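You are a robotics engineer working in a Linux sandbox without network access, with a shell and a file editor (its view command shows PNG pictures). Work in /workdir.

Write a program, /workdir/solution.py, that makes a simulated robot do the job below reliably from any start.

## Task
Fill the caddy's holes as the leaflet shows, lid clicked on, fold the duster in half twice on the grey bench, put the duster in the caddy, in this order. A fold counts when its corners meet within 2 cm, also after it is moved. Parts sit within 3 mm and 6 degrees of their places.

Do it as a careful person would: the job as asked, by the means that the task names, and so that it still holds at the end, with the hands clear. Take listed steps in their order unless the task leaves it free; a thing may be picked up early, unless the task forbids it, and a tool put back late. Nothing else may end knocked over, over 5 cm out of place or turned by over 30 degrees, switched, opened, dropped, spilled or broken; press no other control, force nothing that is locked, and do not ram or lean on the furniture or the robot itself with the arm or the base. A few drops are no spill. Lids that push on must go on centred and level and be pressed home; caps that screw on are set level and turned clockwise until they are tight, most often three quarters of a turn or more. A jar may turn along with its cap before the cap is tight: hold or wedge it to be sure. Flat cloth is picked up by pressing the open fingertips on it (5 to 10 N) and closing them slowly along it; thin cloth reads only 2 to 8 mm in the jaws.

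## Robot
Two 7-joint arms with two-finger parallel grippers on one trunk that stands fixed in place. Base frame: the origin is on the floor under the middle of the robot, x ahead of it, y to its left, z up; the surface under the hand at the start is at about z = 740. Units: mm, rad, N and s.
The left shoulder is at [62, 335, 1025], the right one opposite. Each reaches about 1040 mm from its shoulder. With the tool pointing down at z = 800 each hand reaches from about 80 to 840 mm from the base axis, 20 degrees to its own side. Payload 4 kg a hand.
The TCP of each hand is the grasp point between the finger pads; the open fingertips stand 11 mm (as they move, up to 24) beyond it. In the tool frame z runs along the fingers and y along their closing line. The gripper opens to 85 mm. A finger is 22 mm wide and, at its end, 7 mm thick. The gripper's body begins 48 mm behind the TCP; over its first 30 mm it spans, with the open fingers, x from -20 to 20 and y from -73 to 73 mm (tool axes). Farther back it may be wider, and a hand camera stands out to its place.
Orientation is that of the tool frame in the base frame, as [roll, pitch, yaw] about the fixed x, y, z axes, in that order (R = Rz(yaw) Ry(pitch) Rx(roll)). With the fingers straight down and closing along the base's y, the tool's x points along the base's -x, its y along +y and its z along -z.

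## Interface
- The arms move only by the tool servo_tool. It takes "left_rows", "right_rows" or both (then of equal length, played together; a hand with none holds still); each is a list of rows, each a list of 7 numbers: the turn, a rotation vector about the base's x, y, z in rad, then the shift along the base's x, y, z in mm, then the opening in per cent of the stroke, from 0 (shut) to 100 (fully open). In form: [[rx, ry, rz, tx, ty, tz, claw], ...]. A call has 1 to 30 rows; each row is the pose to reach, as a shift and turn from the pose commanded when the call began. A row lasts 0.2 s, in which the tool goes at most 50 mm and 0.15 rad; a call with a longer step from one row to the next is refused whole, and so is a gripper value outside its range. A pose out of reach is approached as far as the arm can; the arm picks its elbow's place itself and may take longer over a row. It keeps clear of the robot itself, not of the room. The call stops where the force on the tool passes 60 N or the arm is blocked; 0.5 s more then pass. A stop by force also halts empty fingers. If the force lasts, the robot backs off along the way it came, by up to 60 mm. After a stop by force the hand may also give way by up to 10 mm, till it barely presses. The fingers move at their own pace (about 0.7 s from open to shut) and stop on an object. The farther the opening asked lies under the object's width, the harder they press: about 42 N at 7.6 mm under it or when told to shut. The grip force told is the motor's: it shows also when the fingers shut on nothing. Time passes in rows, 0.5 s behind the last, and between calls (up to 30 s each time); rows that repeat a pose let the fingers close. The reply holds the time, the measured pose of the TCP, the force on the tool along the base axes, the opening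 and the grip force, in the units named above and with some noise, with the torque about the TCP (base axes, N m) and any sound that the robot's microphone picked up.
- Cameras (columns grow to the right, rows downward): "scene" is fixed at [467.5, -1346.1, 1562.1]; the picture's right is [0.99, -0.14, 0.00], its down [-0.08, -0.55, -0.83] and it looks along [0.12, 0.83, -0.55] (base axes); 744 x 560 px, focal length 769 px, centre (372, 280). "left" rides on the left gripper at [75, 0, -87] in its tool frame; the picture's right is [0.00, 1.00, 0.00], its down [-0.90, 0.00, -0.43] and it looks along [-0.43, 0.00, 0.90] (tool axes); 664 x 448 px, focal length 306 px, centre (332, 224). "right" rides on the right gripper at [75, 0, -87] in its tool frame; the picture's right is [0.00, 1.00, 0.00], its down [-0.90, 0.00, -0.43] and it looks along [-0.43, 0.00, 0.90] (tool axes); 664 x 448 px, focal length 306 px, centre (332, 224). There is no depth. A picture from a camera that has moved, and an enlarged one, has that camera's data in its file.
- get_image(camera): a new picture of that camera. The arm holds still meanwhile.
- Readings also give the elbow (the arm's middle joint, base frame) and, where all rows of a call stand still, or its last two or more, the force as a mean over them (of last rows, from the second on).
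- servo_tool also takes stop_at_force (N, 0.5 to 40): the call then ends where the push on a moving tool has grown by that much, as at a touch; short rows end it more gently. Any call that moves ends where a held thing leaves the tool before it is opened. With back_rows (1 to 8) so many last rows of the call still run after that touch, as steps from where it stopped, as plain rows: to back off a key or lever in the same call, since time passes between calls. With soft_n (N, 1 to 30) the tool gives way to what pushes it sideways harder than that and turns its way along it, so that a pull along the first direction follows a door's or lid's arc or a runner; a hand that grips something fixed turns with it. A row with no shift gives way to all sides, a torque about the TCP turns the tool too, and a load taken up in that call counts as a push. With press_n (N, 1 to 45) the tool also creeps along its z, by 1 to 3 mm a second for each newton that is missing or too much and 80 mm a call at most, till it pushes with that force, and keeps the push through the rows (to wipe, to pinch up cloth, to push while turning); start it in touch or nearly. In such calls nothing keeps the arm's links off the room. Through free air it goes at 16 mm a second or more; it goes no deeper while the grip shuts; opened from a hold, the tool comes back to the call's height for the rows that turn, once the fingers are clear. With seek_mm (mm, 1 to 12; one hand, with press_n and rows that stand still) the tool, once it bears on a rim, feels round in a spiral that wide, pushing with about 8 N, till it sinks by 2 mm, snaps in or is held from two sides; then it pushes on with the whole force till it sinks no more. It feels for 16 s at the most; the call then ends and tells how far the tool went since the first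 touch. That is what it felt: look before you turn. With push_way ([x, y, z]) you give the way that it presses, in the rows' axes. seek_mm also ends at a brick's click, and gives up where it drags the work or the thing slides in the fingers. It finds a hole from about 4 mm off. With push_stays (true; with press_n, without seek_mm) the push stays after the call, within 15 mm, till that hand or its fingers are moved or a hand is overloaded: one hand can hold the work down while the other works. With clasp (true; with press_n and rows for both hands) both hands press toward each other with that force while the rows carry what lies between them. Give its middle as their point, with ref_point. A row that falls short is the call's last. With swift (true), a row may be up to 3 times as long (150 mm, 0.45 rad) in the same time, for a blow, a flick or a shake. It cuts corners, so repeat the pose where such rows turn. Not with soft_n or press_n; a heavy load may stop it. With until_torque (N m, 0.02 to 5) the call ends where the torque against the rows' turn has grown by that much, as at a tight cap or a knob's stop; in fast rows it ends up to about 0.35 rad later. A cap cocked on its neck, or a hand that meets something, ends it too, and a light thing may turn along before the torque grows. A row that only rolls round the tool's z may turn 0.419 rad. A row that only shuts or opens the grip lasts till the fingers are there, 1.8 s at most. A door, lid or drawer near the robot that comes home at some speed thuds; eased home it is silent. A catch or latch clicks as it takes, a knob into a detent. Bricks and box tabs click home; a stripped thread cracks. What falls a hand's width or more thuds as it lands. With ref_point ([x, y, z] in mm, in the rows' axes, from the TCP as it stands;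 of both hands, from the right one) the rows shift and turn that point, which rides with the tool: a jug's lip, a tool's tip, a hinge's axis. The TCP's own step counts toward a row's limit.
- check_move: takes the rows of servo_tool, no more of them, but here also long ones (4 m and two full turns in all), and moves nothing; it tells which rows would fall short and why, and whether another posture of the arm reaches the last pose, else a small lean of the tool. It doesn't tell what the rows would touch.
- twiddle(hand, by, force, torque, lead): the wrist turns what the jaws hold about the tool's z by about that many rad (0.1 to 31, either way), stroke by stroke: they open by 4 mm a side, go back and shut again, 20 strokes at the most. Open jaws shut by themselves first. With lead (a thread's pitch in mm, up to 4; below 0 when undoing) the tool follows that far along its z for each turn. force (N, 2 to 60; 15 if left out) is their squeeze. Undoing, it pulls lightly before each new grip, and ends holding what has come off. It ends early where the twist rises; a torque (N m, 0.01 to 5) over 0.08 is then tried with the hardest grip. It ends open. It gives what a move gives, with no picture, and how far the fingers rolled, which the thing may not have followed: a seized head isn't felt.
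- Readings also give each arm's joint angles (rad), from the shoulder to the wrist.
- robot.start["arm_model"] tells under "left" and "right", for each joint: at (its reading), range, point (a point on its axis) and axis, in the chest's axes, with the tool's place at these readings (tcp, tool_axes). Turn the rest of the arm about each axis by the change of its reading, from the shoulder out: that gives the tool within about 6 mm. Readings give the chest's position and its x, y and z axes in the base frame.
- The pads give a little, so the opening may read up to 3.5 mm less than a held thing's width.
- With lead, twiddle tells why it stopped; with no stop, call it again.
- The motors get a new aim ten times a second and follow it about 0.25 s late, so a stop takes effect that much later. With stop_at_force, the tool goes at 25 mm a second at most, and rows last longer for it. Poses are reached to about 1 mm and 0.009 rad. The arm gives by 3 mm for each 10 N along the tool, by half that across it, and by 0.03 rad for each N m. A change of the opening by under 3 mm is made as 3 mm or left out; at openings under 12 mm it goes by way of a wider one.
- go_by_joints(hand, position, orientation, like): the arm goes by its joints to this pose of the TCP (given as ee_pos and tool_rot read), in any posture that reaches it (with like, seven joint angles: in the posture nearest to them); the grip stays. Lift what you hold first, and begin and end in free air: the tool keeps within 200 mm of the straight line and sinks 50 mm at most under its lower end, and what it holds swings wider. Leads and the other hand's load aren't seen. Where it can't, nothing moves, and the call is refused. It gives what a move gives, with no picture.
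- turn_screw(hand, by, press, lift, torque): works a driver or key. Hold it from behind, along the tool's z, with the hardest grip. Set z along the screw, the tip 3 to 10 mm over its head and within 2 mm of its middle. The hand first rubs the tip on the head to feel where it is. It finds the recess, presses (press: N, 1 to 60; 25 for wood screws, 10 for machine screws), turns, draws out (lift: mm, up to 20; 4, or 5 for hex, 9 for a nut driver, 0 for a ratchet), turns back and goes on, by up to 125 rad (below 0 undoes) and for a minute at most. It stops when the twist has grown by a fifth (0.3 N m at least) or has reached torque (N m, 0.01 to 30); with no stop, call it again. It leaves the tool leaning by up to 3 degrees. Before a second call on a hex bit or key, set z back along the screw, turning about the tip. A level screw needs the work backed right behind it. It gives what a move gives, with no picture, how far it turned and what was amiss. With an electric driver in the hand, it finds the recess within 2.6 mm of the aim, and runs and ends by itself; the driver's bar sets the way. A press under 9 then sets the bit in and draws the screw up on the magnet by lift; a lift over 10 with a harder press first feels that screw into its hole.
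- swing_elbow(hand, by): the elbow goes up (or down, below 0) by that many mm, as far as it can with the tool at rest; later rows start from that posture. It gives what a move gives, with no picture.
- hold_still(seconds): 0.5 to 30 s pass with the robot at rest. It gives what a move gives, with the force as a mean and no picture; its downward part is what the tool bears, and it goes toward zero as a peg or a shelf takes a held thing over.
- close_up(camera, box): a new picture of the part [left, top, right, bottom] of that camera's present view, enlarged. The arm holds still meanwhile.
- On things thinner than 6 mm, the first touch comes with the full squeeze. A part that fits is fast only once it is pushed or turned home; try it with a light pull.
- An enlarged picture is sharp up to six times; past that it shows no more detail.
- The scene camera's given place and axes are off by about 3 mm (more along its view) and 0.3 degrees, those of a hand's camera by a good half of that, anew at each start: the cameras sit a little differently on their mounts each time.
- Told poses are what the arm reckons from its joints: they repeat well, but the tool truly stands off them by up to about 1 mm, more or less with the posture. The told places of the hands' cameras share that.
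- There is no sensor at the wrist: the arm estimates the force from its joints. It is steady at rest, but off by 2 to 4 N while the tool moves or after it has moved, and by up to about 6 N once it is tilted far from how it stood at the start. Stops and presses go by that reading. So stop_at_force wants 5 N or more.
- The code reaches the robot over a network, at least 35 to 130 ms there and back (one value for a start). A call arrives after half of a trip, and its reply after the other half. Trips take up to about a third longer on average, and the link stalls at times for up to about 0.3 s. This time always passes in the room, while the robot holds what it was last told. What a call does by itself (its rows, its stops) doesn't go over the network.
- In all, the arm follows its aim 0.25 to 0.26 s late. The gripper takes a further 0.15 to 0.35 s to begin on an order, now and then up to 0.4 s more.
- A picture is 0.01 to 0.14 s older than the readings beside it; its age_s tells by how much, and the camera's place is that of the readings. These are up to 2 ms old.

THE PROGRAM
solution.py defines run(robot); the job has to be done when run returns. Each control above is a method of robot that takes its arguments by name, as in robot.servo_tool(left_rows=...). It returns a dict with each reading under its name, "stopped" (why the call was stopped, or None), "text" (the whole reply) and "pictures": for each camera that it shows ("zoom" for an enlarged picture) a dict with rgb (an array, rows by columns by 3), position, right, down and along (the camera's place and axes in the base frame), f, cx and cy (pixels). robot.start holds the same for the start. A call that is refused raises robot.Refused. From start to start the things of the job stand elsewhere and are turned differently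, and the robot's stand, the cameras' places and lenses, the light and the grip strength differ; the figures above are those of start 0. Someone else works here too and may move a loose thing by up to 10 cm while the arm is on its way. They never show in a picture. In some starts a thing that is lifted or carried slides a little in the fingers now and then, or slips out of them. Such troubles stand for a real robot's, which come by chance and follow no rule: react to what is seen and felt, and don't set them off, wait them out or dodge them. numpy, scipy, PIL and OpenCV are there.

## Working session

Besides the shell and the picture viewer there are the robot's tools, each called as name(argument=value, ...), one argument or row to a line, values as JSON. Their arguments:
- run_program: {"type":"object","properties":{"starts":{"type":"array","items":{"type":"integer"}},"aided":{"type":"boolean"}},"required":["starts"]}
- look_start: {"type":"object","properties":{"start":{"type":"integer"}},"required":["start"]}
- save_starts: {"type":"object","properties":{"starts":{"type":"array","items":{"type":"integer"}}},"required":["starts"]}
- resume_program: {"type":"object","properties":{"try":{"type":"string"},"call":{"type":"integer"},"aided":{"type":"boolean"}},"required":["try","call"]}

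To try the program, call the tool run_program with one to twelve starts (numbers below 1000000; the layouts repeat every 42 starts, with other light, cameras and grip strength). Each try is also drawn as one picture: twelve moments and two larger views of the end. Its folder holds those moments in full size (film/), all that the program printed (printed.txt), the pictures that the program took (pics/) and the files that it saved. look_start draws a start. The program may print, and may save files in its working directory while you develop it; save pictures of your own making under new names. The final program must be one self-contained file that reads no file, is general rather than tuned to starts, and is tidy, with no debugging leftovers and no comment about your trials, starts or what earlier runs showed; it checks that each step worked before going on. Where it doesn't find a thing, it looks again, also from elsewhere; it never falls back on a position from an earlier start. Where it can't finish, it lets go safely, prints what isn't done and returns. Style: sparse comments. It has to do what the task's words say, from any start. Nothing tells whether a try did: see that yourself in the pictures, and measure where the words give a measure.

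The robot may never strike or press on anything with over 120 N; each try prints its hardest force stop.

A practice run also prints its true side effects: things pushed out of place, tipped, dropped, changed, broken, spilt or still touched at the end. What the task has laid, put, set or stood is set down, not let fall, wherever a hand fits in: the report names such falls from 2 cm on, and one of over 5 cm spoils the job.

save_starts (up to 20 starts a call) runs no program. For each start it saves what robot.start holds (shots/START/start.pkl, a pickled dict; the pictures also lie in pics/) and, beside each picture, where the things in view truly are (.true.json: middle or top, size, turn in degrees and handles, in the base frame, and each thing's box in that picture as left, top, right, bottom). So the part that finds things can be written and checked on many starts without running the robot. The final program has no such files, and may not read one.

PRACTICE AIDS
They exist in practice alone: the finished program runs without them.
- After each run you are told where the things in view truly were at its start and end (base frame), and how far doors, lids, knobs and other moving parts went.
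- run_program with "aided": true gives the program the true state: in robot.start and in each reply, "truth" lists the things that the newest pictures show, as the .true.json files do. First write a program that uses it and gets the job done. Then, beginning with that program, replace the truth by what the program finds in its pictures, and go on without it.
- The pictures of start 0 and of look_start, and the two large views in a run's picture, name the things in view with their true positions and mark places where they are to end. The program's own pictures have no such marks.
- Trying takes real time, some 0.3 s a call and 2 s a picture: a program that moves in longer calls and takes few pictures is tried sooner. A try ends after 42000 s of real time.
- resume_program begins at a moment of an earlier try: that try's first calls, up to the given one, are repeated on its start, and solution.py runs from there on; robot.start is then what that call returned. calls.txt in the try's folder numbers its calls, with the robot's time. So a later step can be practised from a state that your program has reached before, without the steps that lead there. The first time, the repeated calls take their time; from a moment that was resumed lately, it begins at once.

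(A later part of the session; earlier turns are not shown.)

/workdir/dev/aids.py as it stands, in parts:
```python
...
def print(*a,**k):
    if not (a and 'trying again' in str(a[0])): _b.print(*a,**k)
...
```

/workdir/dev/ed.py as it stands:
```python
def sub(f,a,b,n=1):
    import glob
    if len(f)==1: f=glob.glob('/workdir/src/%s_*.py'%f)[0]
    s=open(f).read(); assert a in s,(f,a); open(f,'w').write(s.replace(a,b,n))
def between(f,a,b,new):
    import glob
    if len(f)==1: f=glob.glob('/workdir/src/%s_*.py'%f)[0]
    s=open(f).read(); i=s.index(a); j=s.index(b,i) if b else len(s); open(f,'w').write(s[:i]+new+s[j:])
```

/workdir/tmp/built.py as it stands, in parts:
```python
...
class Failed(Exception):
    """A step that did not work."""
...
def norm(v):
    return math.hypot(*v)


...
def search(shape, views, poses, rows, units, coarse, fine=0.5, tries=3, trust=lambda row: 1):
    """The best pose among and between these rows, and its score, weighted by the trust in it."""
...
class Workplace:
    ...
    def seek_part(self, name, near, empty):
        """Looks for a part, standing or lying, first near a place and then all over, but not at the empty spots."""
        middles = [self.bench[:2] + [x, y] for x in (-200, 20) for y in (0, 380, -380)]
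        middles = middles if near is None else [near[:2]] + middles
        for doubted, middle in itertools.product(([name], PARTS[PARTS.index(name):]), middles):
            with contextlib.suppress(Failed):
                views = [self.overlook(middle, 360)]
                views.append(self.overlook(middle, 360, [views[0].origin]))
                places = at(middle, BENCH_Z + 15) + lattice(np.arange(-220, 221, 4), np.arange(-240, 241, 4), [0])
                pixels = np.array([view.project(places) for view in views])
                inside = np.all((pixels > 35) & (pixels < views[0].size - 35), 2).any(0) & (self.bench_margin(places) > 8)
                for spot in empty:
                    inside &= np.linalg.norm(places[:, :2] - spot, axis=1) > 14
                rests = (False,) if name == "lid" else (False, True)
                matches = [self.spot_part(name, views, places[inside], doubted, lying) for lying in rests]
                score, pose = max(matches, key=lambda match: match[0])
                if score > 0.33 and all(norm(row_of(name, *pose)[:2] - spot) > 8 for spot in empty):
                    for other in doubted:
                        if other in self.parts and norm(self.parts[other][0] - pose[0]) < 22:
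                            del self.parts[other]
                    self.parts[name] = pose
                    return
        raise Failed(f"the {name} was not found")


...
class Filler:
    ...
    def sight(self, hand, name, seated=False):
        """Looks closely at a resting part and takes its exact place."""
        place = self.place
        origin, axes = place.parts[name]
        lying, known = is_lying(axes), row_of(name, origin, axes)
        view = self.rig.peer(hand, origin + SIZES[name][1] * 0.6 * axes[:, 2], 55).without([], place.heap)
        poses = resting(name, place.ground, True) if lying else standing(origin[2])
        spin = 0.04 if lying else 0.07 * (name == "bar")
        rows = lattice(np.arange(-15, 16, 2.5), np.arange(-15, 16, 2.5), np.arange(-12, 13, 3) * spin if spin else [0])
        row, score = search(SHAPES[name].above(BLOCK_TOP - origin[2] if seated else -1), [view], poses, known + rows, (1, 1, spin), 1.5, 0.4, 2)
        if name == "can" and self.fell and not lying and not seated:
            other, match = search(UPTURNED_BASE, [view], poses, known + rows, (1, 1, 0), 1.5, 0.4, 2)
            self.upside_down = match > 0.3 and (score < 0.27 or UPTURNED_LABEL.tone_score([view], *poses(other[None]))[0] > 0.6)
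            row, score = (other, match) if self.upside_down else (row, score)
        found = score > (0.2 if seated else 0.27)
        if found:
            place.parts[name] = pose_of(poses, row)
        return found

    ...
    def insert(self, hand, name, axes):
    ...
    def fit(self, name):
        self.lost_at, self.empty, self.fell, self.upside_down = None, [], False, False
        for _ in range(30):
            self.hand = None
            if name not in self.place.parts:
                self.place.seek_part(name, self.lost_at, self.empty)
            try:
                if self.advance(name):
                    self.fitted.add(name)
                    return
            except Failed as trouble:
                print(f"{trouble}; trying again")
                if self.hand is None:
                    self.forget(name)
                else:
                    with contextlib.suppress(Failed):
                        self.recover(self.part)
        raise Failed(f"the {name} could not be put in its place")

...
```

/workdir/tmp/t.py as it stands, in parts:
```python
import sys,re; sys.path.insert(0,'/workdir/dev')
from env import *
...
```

View /workdir/tmp/a.png

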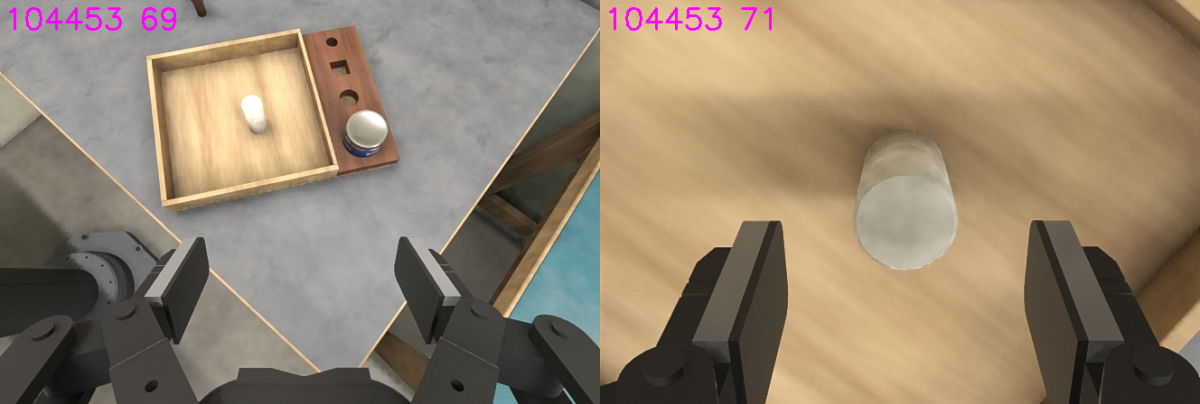

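```bash
cd /workdir && cat > tmp/e.py <<'E'
import sys; sys.path.insert(0,'/workdir/dev')
from ed import *
sub('d','found = score > (0.2 if seated else 0.27)','found = score > (0.2 if seated else 0.17 if norm((row - known)[:2]) < 3 else 0.27)')
sub('d','''            if name not in self.place.parts:
                self.place.seek_part(name, self.lost_at, self.empty)
''','''            if name not in self.place.parts and not self.place.seek_part(name, self.lost_at, self.empty):
                if not self.empty:
                    raise Failed(f"the {name} was not found")
                self.empty = []
                continue
''')
sub('c','''                    self.parts[name] = pose
                    return
        raise Failed(f"the {name} was not found")''','''                    self.parts[name] = pose
                    return True
        return False''')
E
python3 tmp/e.py; grep -n "seek_part" src/*.py; grep -h "sight " runs/*/notes.txt | awk '{print}' | python3 -c "
import sys,re
for l in sys.stdin:
    m=re.search(r'sight (\w+) \[(.*?)\] (\S+) \[(.*?)\]',l)
    if m:
        d=[float(x) for x in m[4].split()]; s=float(m[3])
        if s<0.28 and (d[0]**2+d[1]**2)**.5<3: print(l.strip())
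" | head -30; cat tmp/t.py; python3 tmp/t.py 5 380 0.5 104_start422
```

```text
src/c_world.py:396:    def seek_part(self, name, near, empty):
src/d_parts.py:514:            if name not in self.place.parts and not self.place.seek_part(name, self.lost_at, self.empty):
[261 t412] sight brush [ 794.3 -166.1    1.9] 0.18 [ 0.41 -0.24  0.  ]
[263 t413] sight brush [ 793.2 -165.     1.9] 0.25 [-0.68  0.92  0.  ]
[129 t198] sight brush [ 375.2 -347.4   -1.5] 0.27 [0.02 0.2  0.  ]
[445 t787] sight brush [370.1 -16.7   0. ] 0.17 [-0.72 -0.26  0.  ]
[447 t788] sight brush [370.4 -16.7   0. ] 0.17 [-0.37 -0.23  0.  ]
[216 t385] sight bar [ 582.9 -232.4    0.1] 0.25 [0.95 0.07 0.05]
[218 t386] sight bar [ 582.9 -232.4    0.1] 0.25 [0.92 0.11 0.05]
[226 t401] sight bar [ 582.9 -232.8    0.2] 0.26 [ 1.1  -1.44  0.13]
[228 t402] sight bar [ 583.1 -232.     0.1] 0.26 [ 1.3  -0.6   0.02]
[246 t433] sight bar [ 583.4 -232.8    0.1] 0.25 [ 0.98 -0.28  0.06]
[276 t480] sight bar [ 582.7 -232.1    0.1] 0.26 [0.49 0.53 0.04]
[278 t481] sight bar [ 582.6 -232.4    0.1] 0.26 [0.39 0.32 0.05]
[286 t496] sight bar [ 583.  -231.6    1.6] 0.26 [ 0.94  0.07 -0.01]
[296 t512] sight bar [ 582.7 -231.8    0.1] 0.26 [ 0.91 -0.53  0.02]
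[306 t527] sight bar [ 583.  -232.2    0.1] 0.26 [ 0.77 -0.07  0.01]
[316 t543] sight bar [ 582.2 -232.5    0.1] 0.24 [-0.17 -0.07  0.05]
[318 t544] sight bar [ 582.6 -230.8   -0. ] 0.24 [ 0.21  1.62 -0.05]
[336 t576] sight bar [ 582.8 -231.9    0.1] 0.27 [ 0.98 -0.53  0.04]
[552 t1006] sight brush [ 540.5 -231.1    0. ] 0.27 [-0.17  0.31  0.  ]
[257 t398] sight lid [ 417.5 -485.9    0. ] 0.08 [ 0.69 -0.57  0.  ]
[337 t523] sight lid [ 416.6 -487.6    0. ] 0.08 [-1.6   2.05  0.  ]
[287 t514] sight stick [ 473.8 -270.1   -2.6] 0.12 [ 2.64 -0.85  0.01]
[758 t1142] sight brush [572.  157.1   0.3] 0.20 [2.15 0.46 0.17]
[170 t274] sight stick [ 604.8 -353.7   -0.2] 0.26 [ 0.18 -0.31  0.  ]
[115 t190] sight stick [ 575.1 -235.7   -2.6] 0.27 [ 1.52 -0.57  0.  ]
[180 t295] sight brush [706.4 124.8   1.2] 0.15 [-0.36 -2.82 -0.16]
[119 t181] sight stick [ 433.7 -191.3   -2.6] 0.18 [1.29 0.06 0.  ]
[245 t413] sight stick [ 474.  -382.8   -2.4] 0.19 [-0.23 -0.19  0.  ]
[252 t420] sight stick [ 474.1 -382.7   -2.4] 0.19 [ 0.83 -0.5   0.  ]
[147 t232] sight stick [ 467.8 -304.1   -2.9] 0.19 [-1.02 -0.71  0.  ]
import sys,re; sys.path.insert(0,'/workdir/dev')
from env import *
# close views of the looks of given area or more
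ims=[]; least=float(sys.argv[3])
for run in sys.argv[4:]:
    run,*rng=run.split(':'); a,b=map(int,rng[0].split('-')) if rng else (0,9999)
    for l in open(f'runs/{run}/notes.txt'):
        m=re.match(r'\[(\d+) t\d+\] LOOK (\d) area (\S+) \[',l)
        if m and float(m[3])>=least and a<=int(m[1])<=b:
            n=int(m[1]); v=runview(run,n-1); t=[t for t in v.state['truth'] if t['name']=='duster'][0]; c=t['centre']; r=200
            s=np.linspace(r,-r,520); P=at(c,742)+np.dstack([*np.meshgrid(s,s,indexing='ij'),np.zeros((520,520))])
            im=cv2.remap(v.rgb,v.project(P).astype(np.float32),None,cv2.INTER_CUBIC)
            for i,k in enumerate(t['own_corners']):
                q=v.on_level(v.project(np.array(k)),742); cv2.circle(im,(int(260-(q[1]-c[1])*260/r),int(260-(q[0]-c[0])*260/r)),6,[(255,0,0),(0,160,0),(0,0,255),(255,255,255)][i],-1)
            cv2.putText(im,'%s %d %s:%s'%(run.replace('start',''),n,m[2],m[3]),(4,28),0,1.0,(255,0,255),2); ims.append(im)
sheet(ims,int(sys.argv[1]),int(sys.argv[2]))
```

View /workdir/tmp/a.png

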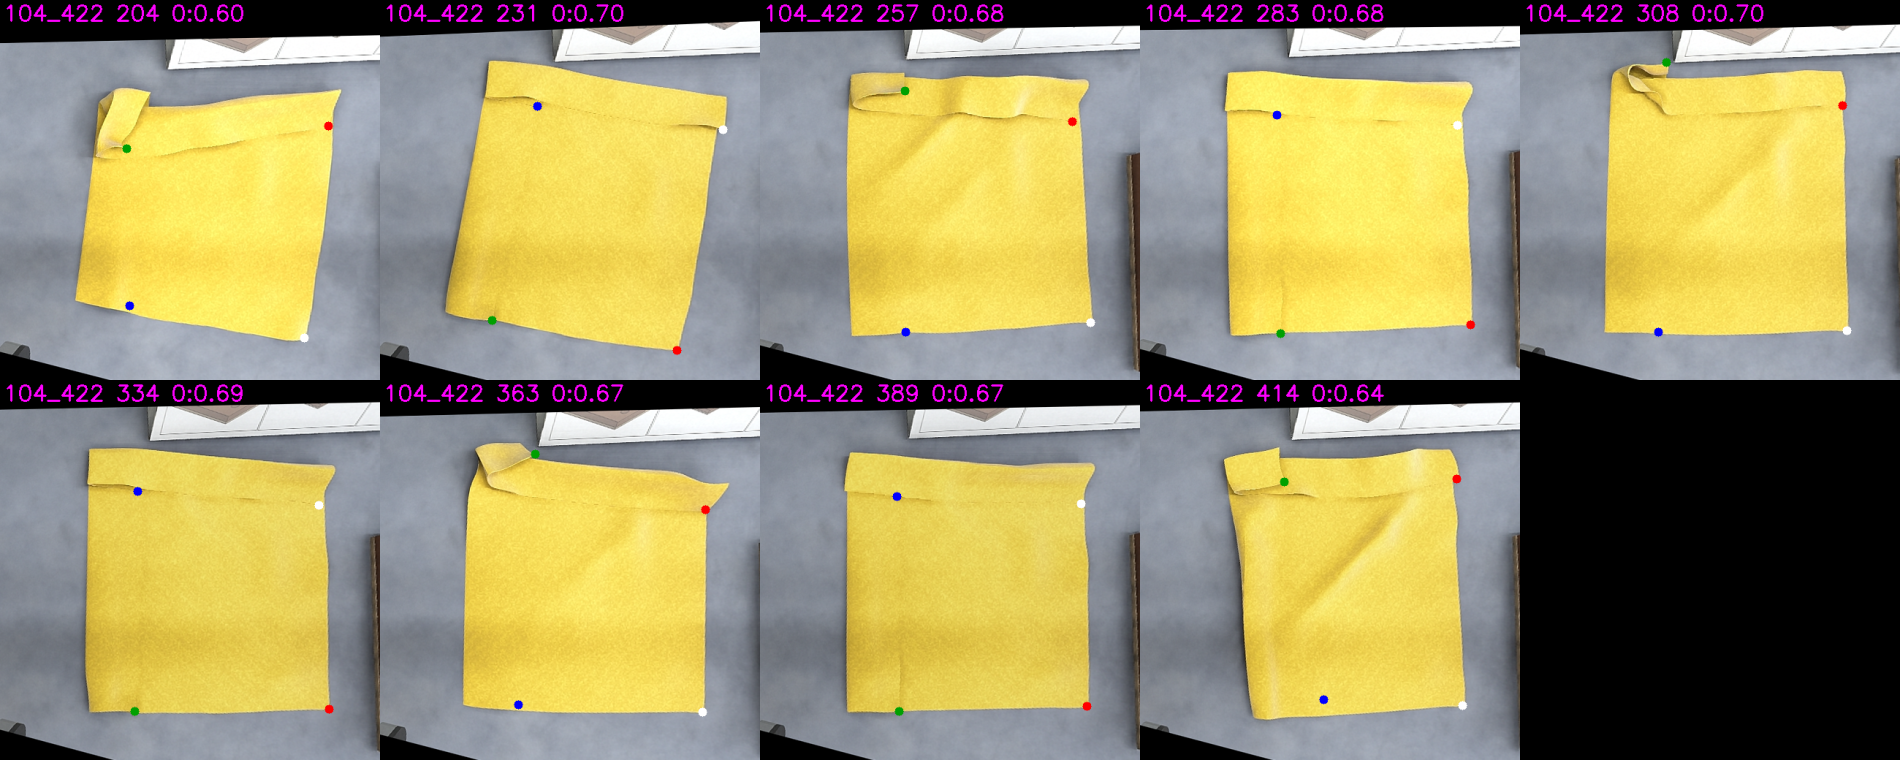

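```bash
cd /workdir && for s in 435 444 458 421 429 440 437 436 434 455; do echo "== $s"; grep -h "TROUBLE\|CADDY\|X fold" runs/104_start$s/notes.txt | cut -c1-140; done; python3 tmp/t.py 6 320 0.45 104_start435:250-999 104_start444:150-300 104_start421:200-999 104_start440:200-330
```

```text
== 435
[65 t118] TROUBLE the caddy is not where it was
[271 t560] CADDY MOVED? [ 723.1 -283.6    1.8] [ 711.2 -284.5    1.9] 0.53
[347 t727] X fold [636.9  -5.8   1.8] -1
[350 t738] TROUBLE the duster's corner is not where it should be
== 444
[96 t162] TROUBLE the load left the fingers
[255 t473] X fold [536.  142.   -1.6] -1
[288 t546] X fold [536.4 142.   -1.6] -1
== 458
[327 t650] TROUBLE the duster is not in the jaws
== 421
[293 t558] X fold [429.8  97.    1.3] 1
== 429
[185 t331] TROUBLE the duster is not in the jaws
== 440
[47 t88] TROUBLE the lid is not in the jaws
[287 t565] X fold [576.4 137.    1.3] 1
== 437
[294 t592] X fold [525.7  97.    1.3] 1
== 436
[213 t404] X fold [525.9 -97.   -1.3] 1
== 434
[115 t212] TROUBLE the load left the fingers
[283 t576] X fold [625.4  97.    1.3] 1
== 455
[223 t430] X fold [586.2   5.8  -1.8] -1
```

View /workdir/tmp/a.png

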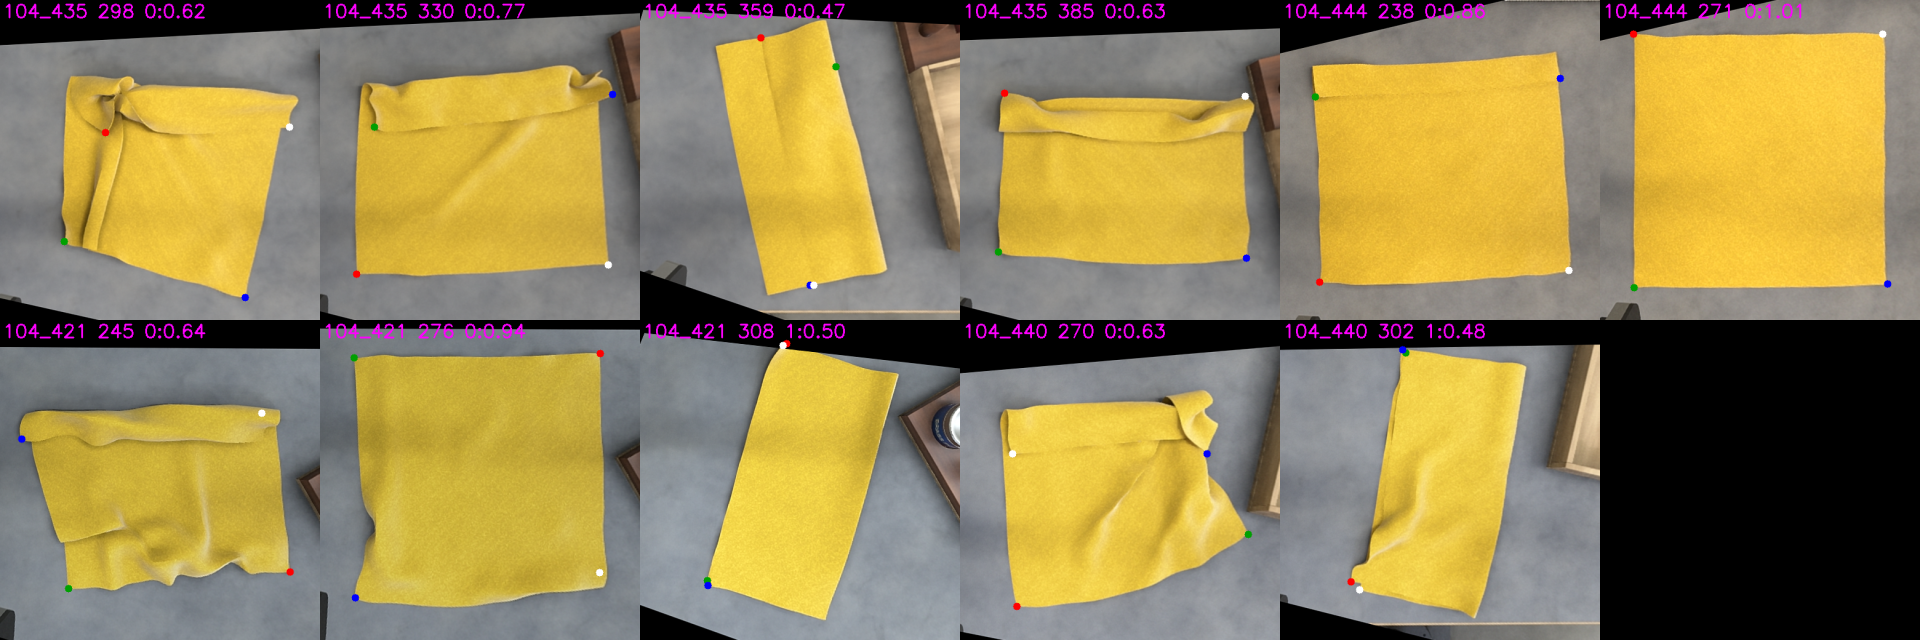

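```bash
cd /workdir && awk -F'[[ ]' '$2>=300 && $2<=345' runs/104_start444/notes.txt | cut -c1-210 | grep -v CHECKP; echo;  awk -F'[[ ]' '$2>=293 && $2<=316' runs/104_start421/notes.txt | cut -c1-210 | grep -v CHECKP; echo; awk -F'[[ ]' '$2>=345 && $2<=352' runs/104_start435/notes.txt | cut -c1-210 | grep -v CHECKP; cat src/e_outline.py
```

```text
[303 t576] LOOK 1 area 0.51 [[384, 164, 741], [389, 167, 754], [694, 171, 741], [697, 173, 741]] sides [313, 14, 305, 3] open 0.52 top 754.00 w 85.20 85.20
[303 t576] box [321.3 158.7] 0.97
[303 t576] NEAT 1 [321.3 158.7] 0.97 True gap 14.25
[307 t587] SEEN 1 [378.7 162.5  -2.3] 741.50 12.21 14.25
[310 t591] SEEN 1 [699.9 170.3  -0.8] 741.50 4.03 14.25
[320 t628] drawn [[352, 14, 741], [354, 19, 754], [658, 88, 741], [660, 91, 741]] sides [317, 14, 312, 3] open 0.50 top 754.00 w 3.20 3.50
[323 t630] near 364.50 [334.7 132.8] [346.7  32.5]
[326 t646] scooped [2.0, 2.0]
[327 t650] high [[395, 37, 911], [396, 45, 916], [520, 61, 741], [524, 65, 741]] sides [215, 9, 215, 5] open 0.25 top 919.00 w 2.00 2.00
[329 t650] far [521.3  64.8] [516.1 218.2]
[332 t654] HELD [490.2 180.9 759.3] [495.3  81.2 759.5] [[501, 68, 775], [503, 77, 778], [520, 61, 741], [524, 65, 741]] sides [41, 9, 43, 5] open 0.24 top 781.00 w 2.00 2.00
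[341 t681] LOOK 2 area 0.27 [[533, 67, 741], [552, 80, 741], [520, 61, 741], [524, 65, 741]] sides [9, 23, 37, 5] open 0.28 top 766.00 w 85.20 85.20
[341 t681] box [169.7 162.8] 0.94
[341 t681] NEAT 2 [169.7 162.8] 0.94 True gap 37.22
[341 t681] NOT NEAT
[341 t681] PASS r 1.09 0 [(3, 57)] | [497.2 115.6  -0.8] [693.7  98.6  -0.8]

[293 t558] high [[367, -117, 741], [392, 193, 741], [251, 216, 904], [250, -90, 893]] sides [193, 311, 216, 306] open 0.49 top 911.00 w 1.60 1.90
[293 t558] X fold [429.8  97.    1.3] 1
[294 t564] hang [[624, 130, 799], [324, 192, 769], [291, 190, 1080], [590, 113, 1077]] sides [280, 307, 312, 308] open 0.13 top 1093.00 w 1.60 1.90
[295 t570] trailed [[592, 35, 741], [297, 137, 741], [234, -29, 872], [535, -106, 869]] sides [198, 312, 220, 310] open 0.57 top 889.00 w 1.60 1.90
[296 t570] breadth 26.36
[297 t570] breadth 21.84
[297 t570] far [590.4  36.2] [297.1 136.4] 310.02
[300 t574] HELD [308.  111.7 752.2] [566.3  24.2 750.8] [[593, 39, 741], [297, 137, 741], [288, 119, 752], [581, 19, 750]] sides [25, 311, 22, 309] open 0.49 top 770.00 w 1.60 1.90
[308 t590] LOOK 1 area 0.50 [[594, 38, 741], [297, 138, 741], [291, 137, 742], [586, 49, 766]] sides [28, 313, 6, 308] open 0.51 top 766.00 w 85.30 85.30
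[308 t590] box [322.3 158.4] 0.96
[308 t590] NEAT 1 [322.3 158.4] 0.96 True gap 28.46
[312 t598] SEEN 1 [288.7 140.3   2.1] 741.50 1.68 28.46
[315 t601] SEEN 1 [599.6  55.3   0.5] 741.50 31.62 28.46

[346 t723] scooped [1.7, 1.7]
[347 t727] high [[497, 176, 908], [503, 167, 751], [512, -123, 772], [496, -133, 909]] sides [309, 157, 290, 138] open 0.30 top 909.00 w 1.70 1.70
[347 t727] X fold [636.9  -5.8   1.8] -1
[348 t733] hang [[766, 88, 1094], [775, 76, 786], [476, 31, 773], [475, 11, 1086]] sides [301, 308, 302, 313] open 0.12 top 1094.00 w 1.70 1.70
[349 t738] trailed [[820, -126, 896], [775, -72, 741], [501, -45, 750], [530, -209, 887]] sides [301, 170, 275, 215] open 0.54 top 896.00 w 1.70 1.70
[350 t738] TROUBLE the duster's corner is not where it should be
CLOTH = 312.0
HALF = CLOTH / 2
CLOTH_Z = BENCH_Z + 1.5
RIDGE = 39.0
Tip = collections.namedtuple("Tip", "point outward doubt index")


def contrasts(view, pixels, fine, wide):
    """How much the light changes from pixel to pixel of a grid, across and along the lines that it shows."""
    gx, gy = np.gradient(cv2.GaussianBlur(sample(view.log[..., 1], pixels), (0, 0), fine))
    xx, xy, yy = (cv2.GaussianBlur(product, (0, 0), wide) for product in (gx * gx, gx * gy, gy * gy))
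    return [np.sqrt(np.maximum(xx + yy + sign * np.hypot(xx - yy, 2 * xy), 0) / 2) for sign in (1, -1)]


def corner_gap(view, corner, z):
    """How far apart the corners of the layers lie that a close view shows round a corner (x, y, outward)."""
    steps = np.arange(-30, 60, 0.25)
    pixels = view.project(out_of(corner + [0, 0, 0.75 * math.pi], lattice(steps, steps, [z]))).reshape(len(steps), -1, 2)
    cloth = cv2.GaussianBlur(sample(view.yellow().astype(np.float32), pixels), (0, 0), 2) > 0.5
    if cloth.mean() < 0.1:
        return math.inf
    strong, weak = contrasts(view, pixels, 0.7, 3)
    marks = ndimage.label(strong - weak > 1.5 * np.median(weak[cloth]) + 0.0005)[0]
    hems = (marks > 0) & (np.bincount(marks.ravel())[marks] > 20)
    fields = ndimage.label(ndimage.distance_transform_edt(cloth & ~hems) > 12)[0]
    top = steps[np.argwhere(fields == np.bincount(fields[fields > 0], minlength=1).argmax())]
    points, fullness = steps[np.argwhere(cloth)], cv2.GaussianBlur(cloth.astype(np.float32), (0, 0), 9)[cloth]
    foremost = points[points.sum(1).argmin()]
    beside = points[(fullness < 0.395) & (np.linalg.norm(points - foremost, axis=1) < 42)]
    tips = np.array([top[top.sum(1).argmin()] - 4, foremost, *beside])
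    return np.linalg.norm(tips[:, None] - tips, axis=2).max()


class Outline:
    """The duster's outline on the bench: anticlockwise points 2 mm apart round what all views show as yellow."""

    def __init__(self, views, middle, z=CLOTH_Z, least=3000):
        steps = np.arange(-380, 380.0)
        places = at(middle, z) + np.dstack([*np.meshgrid(steps, steps), np.zeros((len(steps),) * 2)])
        pixels = [view.project(places).astype(np.float32) for view in views]
        seen = np.array([cv2.remap(view.open, p, None, cv2.INTER_LINEAR) > 0.99 for view, p in zip(views, pixels)])
        self.masks = [view.yellow().astype(np.float32) for view in views]
        yellow = np.array([cv2.remap(mask, p, None, cv2.INTER_LINEAR) for mask, p in zip(self.masks, pixels)])
        cover = cv2.GaussianBlur(np.where(seen, yellow, 1).min(0) * seen.any(0), (0, 0), 1.5) > 0.5
        contours = cv2.findContours(cover.astype(np.uint8), cv2.RETR_EXTERNAL, cv2.CHAIN_APPROX_NONE)[0]
        if not contours or max(map(cv2.contourArea, contours)) < least:
            raise Failed("the duster is not in sight")
        columns, rows = max(contours, key=cv2.contourArea)[::-1, 0].T
        self.views = views
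        self.whole = ndimage.minimum_filter(seen.any(0), 9, mode="constant")[rows, columns].all()
        rough = ndimage.gaussian_filter1d(places[rows, columns, :2], 1.5, axis=0, mode="wrap")
        run = np.r_[0, np.cumsum(np.linalg.norm(np.diff(rough, axis=0), axis=1))]
        self.points = np.stack([np.interp(np.arange(0, run[-1], 2), run, axis) for axis in rough.T], 1)
        moments = cv2.moments(self.points.astype(np.float32))
        self.area, self.lies_open = moments["m00"], moments["m00"] > 0.52 * CLOTH ** 2
        self.middle = np.array([moments["m10"], moments["m01"]]) / self.area

    def arm(self, index, first, last):
        """A point, the direction and the roughness of the stretch from first to last millimetre after a point."""
        some = self.points.take(index + np.arange(first // 2, last // 2, np.sign(last - first)), 0, mode="wrap")
        _, spread, directions = np.linalg.svd(some - some.mean(0), full_matrices=False)
        return some.mean(0), directions[0] * np.sign(directions[0] @ (some[-1] - some[0])), spread[1] / math.sqrt(len(some))

    def spill(self, index):
        """How far the views show the cloth beyond the outline round a point: little where its edge lies on the bench."""
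        near = self.points.take(index + np.arange(-30, 31), 0, mode="wrap")
        fringe = near[:, None] - across(np.gradient(near, axis=0).T).T[:, None] * np.arange(0.5, 8, 0.5)[:, None]
        fringe = np.dstack([fringe, np.full(fringe.shape[:2], CLOTH_Z)])
        return sum(sample(mask, view.project(fringe)).sum(1).mean() for mask, view in zip(self.masks, self.views))

    def tip(self, index):
        """A point of the outline, with the doubt that it is a flat corner: about 1 for a sure one, 3 for an even chance."""
        point, angles = self.points[index], []
        for reach in (100, 44):
            (_, back, rough), (_, ahead, rougher) = self.arm(index, -4, -reach), self.arm(index, 4, reach)
            angles.append(((bearing(back) - bearing(ahead)) % (2 * math.pi), max(rough, rougher)))
        (wide, roughness), (angle, _) = angles
        outward = bearing(-back - ahead)
        fan = [at(point - r * way(outward + a * angle), CLOTH_Z) for r in range(14, 60, 4) for a in np.linspace(-0.35, 0.35, 7)]
        doubt = 0.8 * abs(wide - math.pi / 2) + 0.3 * abs(angle - math.pi / 2) + 0.2 * roughness
        shading = np.mean([sample(cv2.GaussianBlur(view.tones[..., 2], (0, 0), 1.2), view.project(fan)).std() for view in self.views])
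        return Tip(point, outward, doubt + 0.25 * self.spill(index) + 9 * min(shading, 0.2), index)

    def depth(self, point):
        return cv2.pointPolygonTest(self.points.astype(np.float32), tuple(map(float, point[:2])), True)

    def tips(self):
        before, after = (np.roll(self.points, k, 0) - self.points for k in (9, -9))
        angles = (np.arctan2(*before.T[::-1]) - np.arctan2(*after.T[::-1])) % (2 * math.pi)
        return [self.tip(i) for i in np.flatnonzero((angles < 2.5) & (angles == ndimage.minimum_filter1d(angles, 21, mode="wrap")))]

    def corner(self, near, within):
        """The point that stands out most round a corner of about this place and direction."""
        close = np.linalg.norm(self.points - near[:2], axis=1) < within + 25
        point = self.points[np.argmax(np.where(close, self.points @ way(near[2]), -math.inf))]
        if norm(point - near[:2]) > within:
            raise Failed("the duster's corner is not where it should be")
        return point

    def dog_ears(self, corners):
        """The middles of the blunt ends of those corners whose tips are turned in."""
        for near in corners:
            corner = at(self.corner(near, 60), near[2])
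            along, side = into(corner, self.points)
            side = side[(np.abs(along) < 9) & (np.abs(side) < 45)]
            note("breadth", np.ptp(side))
            if np.ptp(side) > 31:
                yield at(out_of(corner, (0, (side.min() + side.max()) / 2)), corner[2])

    def box(self, yaw):
        """The frame, turned nearly by yaw, and the size of the tightest rectangle."""
        yaw += wrap(math.radians(cv2.minAreaRect(self.points.astype(np.float32))[2]) - yaw, math.pi / 2)
        local = np.array(into(np.array([0, 0, yaw]), self.points))
        note("box", np.ptp(local, axis=1), self.area / np.ptp(local, axis=1).prod())
        return at(out_of(np.array([0, 0, yaw]), (local.min(1) + local.max(1)) / 2), yaw), np.ptp(local, axis=1)
```

```bash
cd /workdir && cat > tmp/f2.py <<'E'
import sys,re,glob,json,math,numpy as np
R=[]
for f in sorted(glob.glob('runs/*/notes.txt')):
    run=f.split('/')[1]
    if int(run[:3])<int(sys.argv[1]): continue
    st=None
    for l in open(f):
        if m:=re.match(r'\[(\d+) t\d+\] LOOK (\d) area \S+ (\[\[.*\]\])',l):
            K=np.array(json.loads(m[3]))
            if st and 'd' in st and m[2]=='2':
                A,B=st['k'],st['d']; i=np.argsort(A[:,0]); n,fa=i[:2],i[2:]
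                sk=lambda K:math.degrees(math.atan2(*(K[fa].mean(0)-K[n].mean(0))[1::-1]))
                g=np.linalg.norm(K[:,None]-K,axis=2).max(); g1=max(np.linalg.norm(A[n[0]]-A[n[1]]),np.linalg.norm(A[fa[0]]-A[fa[1]]))
                R.append((abs(sk(B)),'%s dy near %d far %d dx %d skew %d->%d g1 %d g2 %d'%(run.replace('start',''),(B-A)[n,1].mean(),(B-A)[fa,1].mean(),(B-A)[n,0].mean(),sk(A),sk(B),g1,g)))
            st={'k':K} if m[2]=='1' else None
        if st and (m:=re.match(r'\[(\d+) t\d+\] drawn (\[\[.*\]\])',l)): st['d']=np.array(json.loads(m[2]))
R=[r[1] for r in sorted(R)]
print('\n'.join(' | '.join(R[i:i+2]) for i in range(0,len(R),2)))
E
python3 tmp/f2.py 78
```

```text
094_34 dy near 65 far -21 dx -73 skew 16->0 g1 12 g2 14 | 082_11 dy near 1 far -3 dx -37 skew 0->0 g1 6 g2 12
095_101 dy near -55 far 14 dx -70 skew -13->0 g1 11 g2 12 | 084_43 dy near -52 far 17 dx -68 skew -13->0 g1 6 g2 6
094_32 dy near 60 far -26 dx -87 skew 16->0 g1 18 g2 10 | 094_101 dy near -46 far 17 dx -78 skew -12->0 g1 16 g2 15
094_32 dy near 57 far -20 dx -67 skew 13->0 g1 3 g2 8 | 094_31 dy near -60 far 14 dx -73 skew -13->0 g1 12 g2 9
082_27 dy near 55 far -15 dx -62 skew 12->0 g1 5 g2 13 | 084_32 dy near 62 far -13 dx -70 skew 13->0 g1 6 g2 7
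104_437 dy near -63 far 12 dx -63 skew -13->0 g1 7 g2 8 | 082_17 dy near -55 far 14 dx -75 skew -13->0 g1 9 g2 9
082_43 dy near -57 far 13 dx -61 skew -14->0 g1 10 g2 6 | 104_434 dy near -66 far 15 dx -73 skew -14->0 g1 3 g2 7
084_38 dy near 63 far -6 dx -68 skew 13->1 g1 1 g2 8 | 097_213 dy near 54 far -25 dx -78 skew 13->-1 g1 7 g2 13
097_241 dy near -60 far -9 dx -56 skew -8->1 g1 29 g2 37 | 079_47 dy near 51 far -11 dx -64 skew 10->-1 g1 15 g2 26
096_100 dy near 56 far -21 dx -78 skew 13->-1 g1 7 g2 12 | 094_100 dy near 56 far -20 dx -80 skew 13->-1 g1 12 g2 12
096_33 dy near -118 far -34 dx -86 skew -14->1 g1 9 g2 13 | 096_105 dy near 61 far -27 dx -77 skew 15->-1 g1 19 g2 14
094_34 dy near 62 far -19 dx -71 skew 14->-1 g1 5 g2 8 | 103_105 dy near 63 far -23 dx -82 skew 14->-1 g1 6 g2 11
084_45 dy near 70 far -15 dx -67 skew 14->-1 g1 11 g2 10 | 094_25 dy near 3 far -23 dx -38 skew 6->1 g1 5 g2 9
097_243 dy near -117 far -34 dx -83 skew -14->1 g1 12 g2 8 | 082_45 dy near 46 far -27 dx -102 skew 12->-1 g1 12 g2 10
095_32 dy near 65 far -24 dx -78 skew 15->-1 g1 3 g2 7 | 095_100 dy near 63 far -20 dx -71 skew 14->-1 g1 10 g2 8
095_105 dy near 56 far -18 dx -80 skew 12->-1 g1 6 g2 5 | 084_37 dy near 60 far -10 dx -75 skew 14->1 g1 5 g2 10
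097_231 dy near 68 far -26 dx -81 skew 16->-1 g1 6 g2 8 | 096_36 dy near 55 far -9 dx -66 skew 14->1 g1 9 g2 16
084_60 dy near 60 far -28 dx -74 skew 14->-1 g1 4 g2 7 | 094_105 dy near 61 far 0 dx -76 skew 13->1 g1 4 g2 12
084_25 dy near -123 far -25 dx -85 skew -16->1 g1 7 g2 9 | 104_436 dy near 53 far -20 dx -84 skew 11->-2 g1 9 g2 13
079_58 dy near 52 far -34 dx -90 skew 14->-2 g1 5 g2 10 | 095_3 dy near 50 far -12 dx -87 skew 14->2 g1 9 g2 17
095_34 dy near 58 far -26 dx -71 skew 13->-2 g1 7 g2 10 | 084_26 dy near 64 far -27 dx -77 skew 14->-2 g1 6 g2 11
084_33 dy near -121 far -31 dx -95 skew -14->2 g1 12 g2 14 | 079_44 dy near -121 far -31 dx -88 skew -14->2 g1 5 g2 21
095_25 dy near -126 far -37 dx -77 skew -13->2 g1 10 g2 7 | 079_53 dy near -114 far -28 dx -94 skew -13->2 g1 9 g2 7
082_8 dy near -109 far -28 dx -82 skew -12->3 g1 12 g2 10 | 084_35 dy near -115 far -17 dx -96 skew -15->3 g1 17 g2 4
104_455 dy near -120 far -42 dx -59 skew -11->3 g1 9 g2 6 | 079_50 dy near -114 far -16 dx -86 skew -15->3 g1 18 g2 27
082_60 dy near 70 far -36 dx -132 skew 16->-3 g1 6 g2 9 | 095_31 dy near -68 far 30 dx -82 skew -15->3 g1 27 g2 18
097_211 dy near -67 far 36 dx -82 skew -15->4 g1 16 g2 145 | 084_34 dy near 54 far -28 dx -58 skew 10->-5 g1 18 g2 10
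094_108 dy near -65 far -31 dx -20 skew 0->6 g1 7 g2 8 | 104_444 dy near -149 far -82 dx -33 skew 1->13 g1 14 g2 37
```

```bash
cd /workdir && cat > tmp/u1.py <<'E'
import sys,re,glob
for f in sorted(glob.glob('runs/*/notes.txt')):
    run=f.split('/')[1]
    if int(run[:3])<94: continue
    L=open(f).read().split('\n')
    for i,l in enumerate(L):
        if 'NOT NEAT' in l:
            neat=[x for x in L[:i] if ' NEAT ' in x][-1]
            print(run,neat.split('NEAT')[1][:50])
            k=0
            for x in L[i+1:]:
                if re.search('PASS|pinched|hanging|span|TROUBLE',x): print('    ',x[:150])
                if 'LOOK' in x: print('    ',x[:130]); break
E
python3 tmp/u1.py | head -90
```

```text
094_start101  3 [159.9 168.1] 0.96 True gap 18.44
     [884 t1786] PASS r 1.63 0 [(1, 59)] | [ 625.6 -296.4    0.7] [ 501.5 -106.    -1.6]
     [890 t1806] pinched [2.9] [0.0]
     [899 t1829] LOOK 0 area 0.39 [[600, 95, 745], [500, -154, 763], [542, -107, 747], [539, 58, 740]] sides [71, 268, 65, 165] open 0.
094_start25  2 [161.8 158.7] 0.97 True gap 9.11
     [389 t791] PASS l 1.11 0 [(3, 68)] | [537.6  21.    0.9] [601.6 146.    1.6]
     [395 t806] pinched [3.6] [0.0]
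     [403 t826] LOOK 0 area 0.24 [[573, 184, 741], [554, 157, 741], [582, -12, 741], [563, -14, 741]] sides [198, 33, 171, 19] open 0.2
094_start25  1 [326.3 137.5] 0.96 True gap 24.76
     [994 t2166] PASS rl 3.97 0 [(3, 98), (0, 38)] | [582.6 115.3   1.3] [725.6   0.    0. ]
     [1000 t2189] pinched [2.3, 2.0] [0.2, 0.2]
     [1007 t2202] span 183.93
     [1007 t2202] hanging [[450, 3, 836], [423, 119, 1008], [436, -159, 984], [445, -86, 942]] sides [138, 209, 279, 84] open 0.23 top 1048.00 w 2.00 2.30
     [1017 t2218] LOOK 0 area 0.39 [[570, 6, 741], [769, 117, 741], [774, -150, 741], [691, -89, 746]] sides [153, 227, 267, 103] open 
094_start32  3 [158.4 163.5] 0.96 True gap 9.00
     [432 t809] PASS r 1.18 0 [(0, 65)] | [ 550.  -383.7   -0.5] [ 455.  -146.    -1.6]
     [438 t828] pinched [4.8] [0.0]
     [447 t851] LOOK 0 area 0.32 [[494, -185, 741], [371, 96, 741], [426, 92, 755], [507, -183, 741]] sides [13, 306, 56, 287] open 0.3
094_start34  2 [158.6 158.9] 0.98 True gap 8.19
     [325 t609] PASS l 1.09 0 [(1, 68)] | [437.1 -24.1  -0.8] [ 497.8 -146.    -1.6]
     [331 t624] pinched [2.1] [0.0]
     [339 t643] LOOK 0 area 0.25 [[503, 138, 741], [506, 108, 761], [510, -191, 741], [499, 7, 741]] sides [131, 36, 299, 198] open 0.2
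095_start33  1 [320.  153.4] 0.88 True gap 46.87
     [447 t801] PASS lr 7.34 0 [(2, 26), (0, 47)] | [677.3 122.3  -1.8] [775.5   0.    0. ]
     [453 t820] pinched [2.7, 0.0] [0.4, -0.7]
     [453 t820] TROUBLE the duster is not in the jaws
     [460 t828] LOOK 0 area 0.41 [[524, 183, 741], [572, 194, 741], [810, 99, 781], [819, 135, 741]] sides [298, 49, 259, 54] open 0.42
097_start211  1 [307.9 163.7] 0.87 True gap 16.52
     [372 t721] PASS rl 3.42 0 [(3, 57), (1, 51)] | [411.2  43.2   1.4] [570.  60.   0.]
     [378 t739] pinched [12.0, 2.1] [-0.0, 0.0]
     [387 t754] span 229.26
     [387 t754] hanging [[367, -66, 838], [354, 203, 883], [385, 216, 1082], [383, -87, 1051]] sides [214, 273, 201, 304] open 0.15 top 1097.00 w 2.10 10.8
     [394 t771] LOOK 0 area 0.66 GLANCE [[351, -67, 746], [400, 217, 741], [627, 192, 741], [582, -74, 745]] sides [231, 288, 228, 269]
097_start234  1 [326.2 167.4] 0.92 True gap 32.77
     [285 t532] PASS lr 3.46 0 [(3, 53), (0, 51)] | [560.2 163.1  -1.7] [675.6 240.    0. ]
     [291 t552] pinched [2.0, 12.8] [0.0, 0.4]
     [300 t568] span 246.35
     [300 t568] hanging [[476, 84, 867], [464, 109, 1036], [472, 417, 1054], [486, 362, 853]] sides [278, 171, 308, 208] open 0.12 top 1104.00 w 2.00 12.30
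     [307 t586] LOOK 0 area 0.74 GLANCE [[476, 84, 741], [643, 129, 741], [672, 415, 752], [470, 397, 741]] sides [313, 172, 287, 203] 
097_start234  1 [326.9 139.3] 0.94 True gap 71.72
     [344 t664] PASS lr 3.61 0 [(0, 43), (3, 33)] | [544.7 155.4  -1.8] [675.6 240.    0. ]
     [350 t683] pinched [3.3, 2.9] [0.2, 0.4]
     [355 t694] span 216.25
     [355 t694] hanging [[468, 392, 1068], [465, 365, 1022], [435, 101, 1067], [474, 95, 1118]] sides [301, 53, 269, 64] open 0.17 top 1118.00 w 3.30 2.90
     [362 t711] LOOK 0 area 0.21 GLANCE [[667, 387, 767], [655, 379, 741], [684, 118, 793], [754, 132, 759]] sides [269, 29, 267, 79] o
097_start241  3 [158.8 188.3] 0.90 True gap 105.09
     [301 t570] PASS r 1.02 0 [(1, 60)] | [ 513.7 -244.5   -0.8] [595.  -41.4  -0.8]
     [307 t590] pinched [2.1] [-0.0]
     [314 t608] LOOK 0 area 0.26 GLANCE [[564, -20, 767], [409, 72, 741], [394, 93, 741], [574, -1, 768]] sides [21, 182, 25, 204] open
097_start243  1 [322.7 156.1] 0.91 True gap 26.08
     [384 t775] PASS lr 3.91 0 [(3, 111), (1, 81)] | [650.4  55.4   1.3] [774.7   0.    0. ]
     [390 t787] pinched [14.3, 14.3] [0.2, 0.4]
     [398 t802] span 270.37
     [398 t802] hanging [[569, 158, 902], [538, -146, 909], [578, -160, 991], [594, 155, 998]] sides [99, 305, 92, 315] open 0.13 top 1098.00 w 14.30 1.90
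     [405 t820] LOOK 0 area 0.65 GLANCE [[601, 164, 741], [609, -150, 750], [722, -156, 741], [710, 160, 741]] sides [109, 314, 113, 31
104_start421  1 [322.3 158.4] 0.96 True gap 28.46
     [318 t602] PASS rl 2.85 0 [(3, 59), (1, 69)] | [428.6  41.1   1.3] [570.  60.   0.]
     [324 t621] pinched [1.9, 1.9] [-0.0, 0.0]
     [330 t633] span 220.44
     [330 t633] hanging [[427, -15, 863], [365, 223, 1037], [402, 216, 1054], [392, -77, 1043]] sides [193, 301, 41, 293] open 0.22 top 1095.00 w 1.90 1.90
     [337 t649] LOOK 0 area 0.44 GLANCE [[487, -15, 741], [578, 211, 743], [599, 209, 741], [601, -89, 742]] sides [135, 243, 21, 298] 
104_start440  1 [318.6 163.6] 0.90 True gap 15.59
     [302 t596] PASS rl 3.29 0 [(1, 63), (3, 64)] | [556.5  83.9   1.3] [675.5 100.    0. ]
     [308 t617] pinched [2.9, 2.4] [0.2, 0.1]
     [316 t631] span 234.10
     [316 t631] hanging [[496, 249, 1042], [480, -47, 1041], [480, -52, 1028], [483, 257, 1029]] sides [20, 296, 13, 309] open 0.14 top 1102.00 w 2.40 2.90
     [323 t650] LOOK 0 area 0.30 GLANCE [[679, 240, 741], [678, -39, 741], [661, -48, 741], [654, 241, 741]] sides [25, 279, 19, 289] o
104_start444  2 [169.7 162.8] 0.94 True gap 37.22
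     [341 t681] PASS r 1.09 0 [(3, 57)] | [497.2 115.6  -0.8] [693.7  98.6  -0.8]
     [347 t700] pinched [2.8] [-0.0]
     [353 t715] LOOK 0 area 0.38 GLANCE [[699, 94, 745], [705, 125, 741], [524, 183, 741], [494, 211, 741]] sides [236, 31, 190, 41] op
```

```bash
cd /workdir && grep -h "PASS\|pinched\|span\|near edge" runs/104_start458/notes.txt | cut -c1-130 | sed -n 7,22p; echo; grep -h "PASS\|pinched\|span\|near edge" runs/104_start429/notes.txt | cut -c1-130 | sed -n 12,26p;  python3 tmp/t.py 7 280 0.1 104_start458:150-260 104_start429:215-330
```

```text
[177 t301] PASS lr 3.16 0 [(0, 49), (2, 15)] | [511.4  -5.4   0.5] [627.5  20.    0. ]
[183 t323] pinched [2.0, 2.3] [0.0, -0.0]
[189 t333] span 236.96
[196 t351] PASS r 2.34 0 [(1, 49)] | [548.4  90.4  -1. ] [627.5  20.    0. ]
[202 t367] pinched [2.3] [-0.0]
[208 t377] span 185.79
[215 t394] PASS l 0.76 0 [(3, 16)] | [567.5  12.    0.6] [627.5  20.    0. ]
[221 t413] pinched [2.3] [0.0]
[233 t430] span 254.72
[240 t447] PASS l 2.77 0 [(0, 30)] | [582.8 -39.7   0.6] [627.5  20.    0. ]
[246 t466] pinched [3.6] [0.0]
[252 t476] span 165.99
[266 t512] PASS r 3.63 0 [(1, 47)] | [607.3  87.7  -0.5] [627.5  20.    0. ]
[272 t530] pinched [2.3] [0.0]
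[279 t542] span 173.80
[286 t559] PASS l 3.38 0 [(3, 48)] | [573.4   9.    0.6] [627.5  20.    0. ]

[223 t395] PASS r 1.69 0 [(1, 31)] | [517.6 125.2  -0.6] [570.  40.   0.]
[229 t412] pinched [2.0] [0.1]
[240 t429] span 225.03
[254 t454] PASS lr 5.99 0 [(2, 50), (3, 40)] | [474.1 -55.6   1.5] [570.  40.   0.]
[260 t472] pinched [2.8, 2.0] [0.1, 0.1]
[268 t486] span 216.27
[281 t512] PASS lr 10.67 0 [(0, 6), (3, 18)] | [473.8  -7.1   1.2] [570.  40.   0.]
[287 t534] pinched [2.0, 3.2] [-0.0, 0.0]
[295 t548] span 228.38
[308 t572] near edge 281.35 1.75 5.14 0.29 (1, 1) (3, 39)
[308 t572] PASS lr 8.31 0 [(1, 48), (2, 34)] | [520.2  76.5  -0.1] [570.  40.   0.]
[314 t594] pinched [2.5, 3.2] [0.0, -0.0]
[321 t605] span 189.50
[328 t620] PASS r 3.22 0 [(3, 46)] | [523.3  44.5  -0.5] [570.  40.   0.]
[334 t641] pinched [2.5] [0.0]
```

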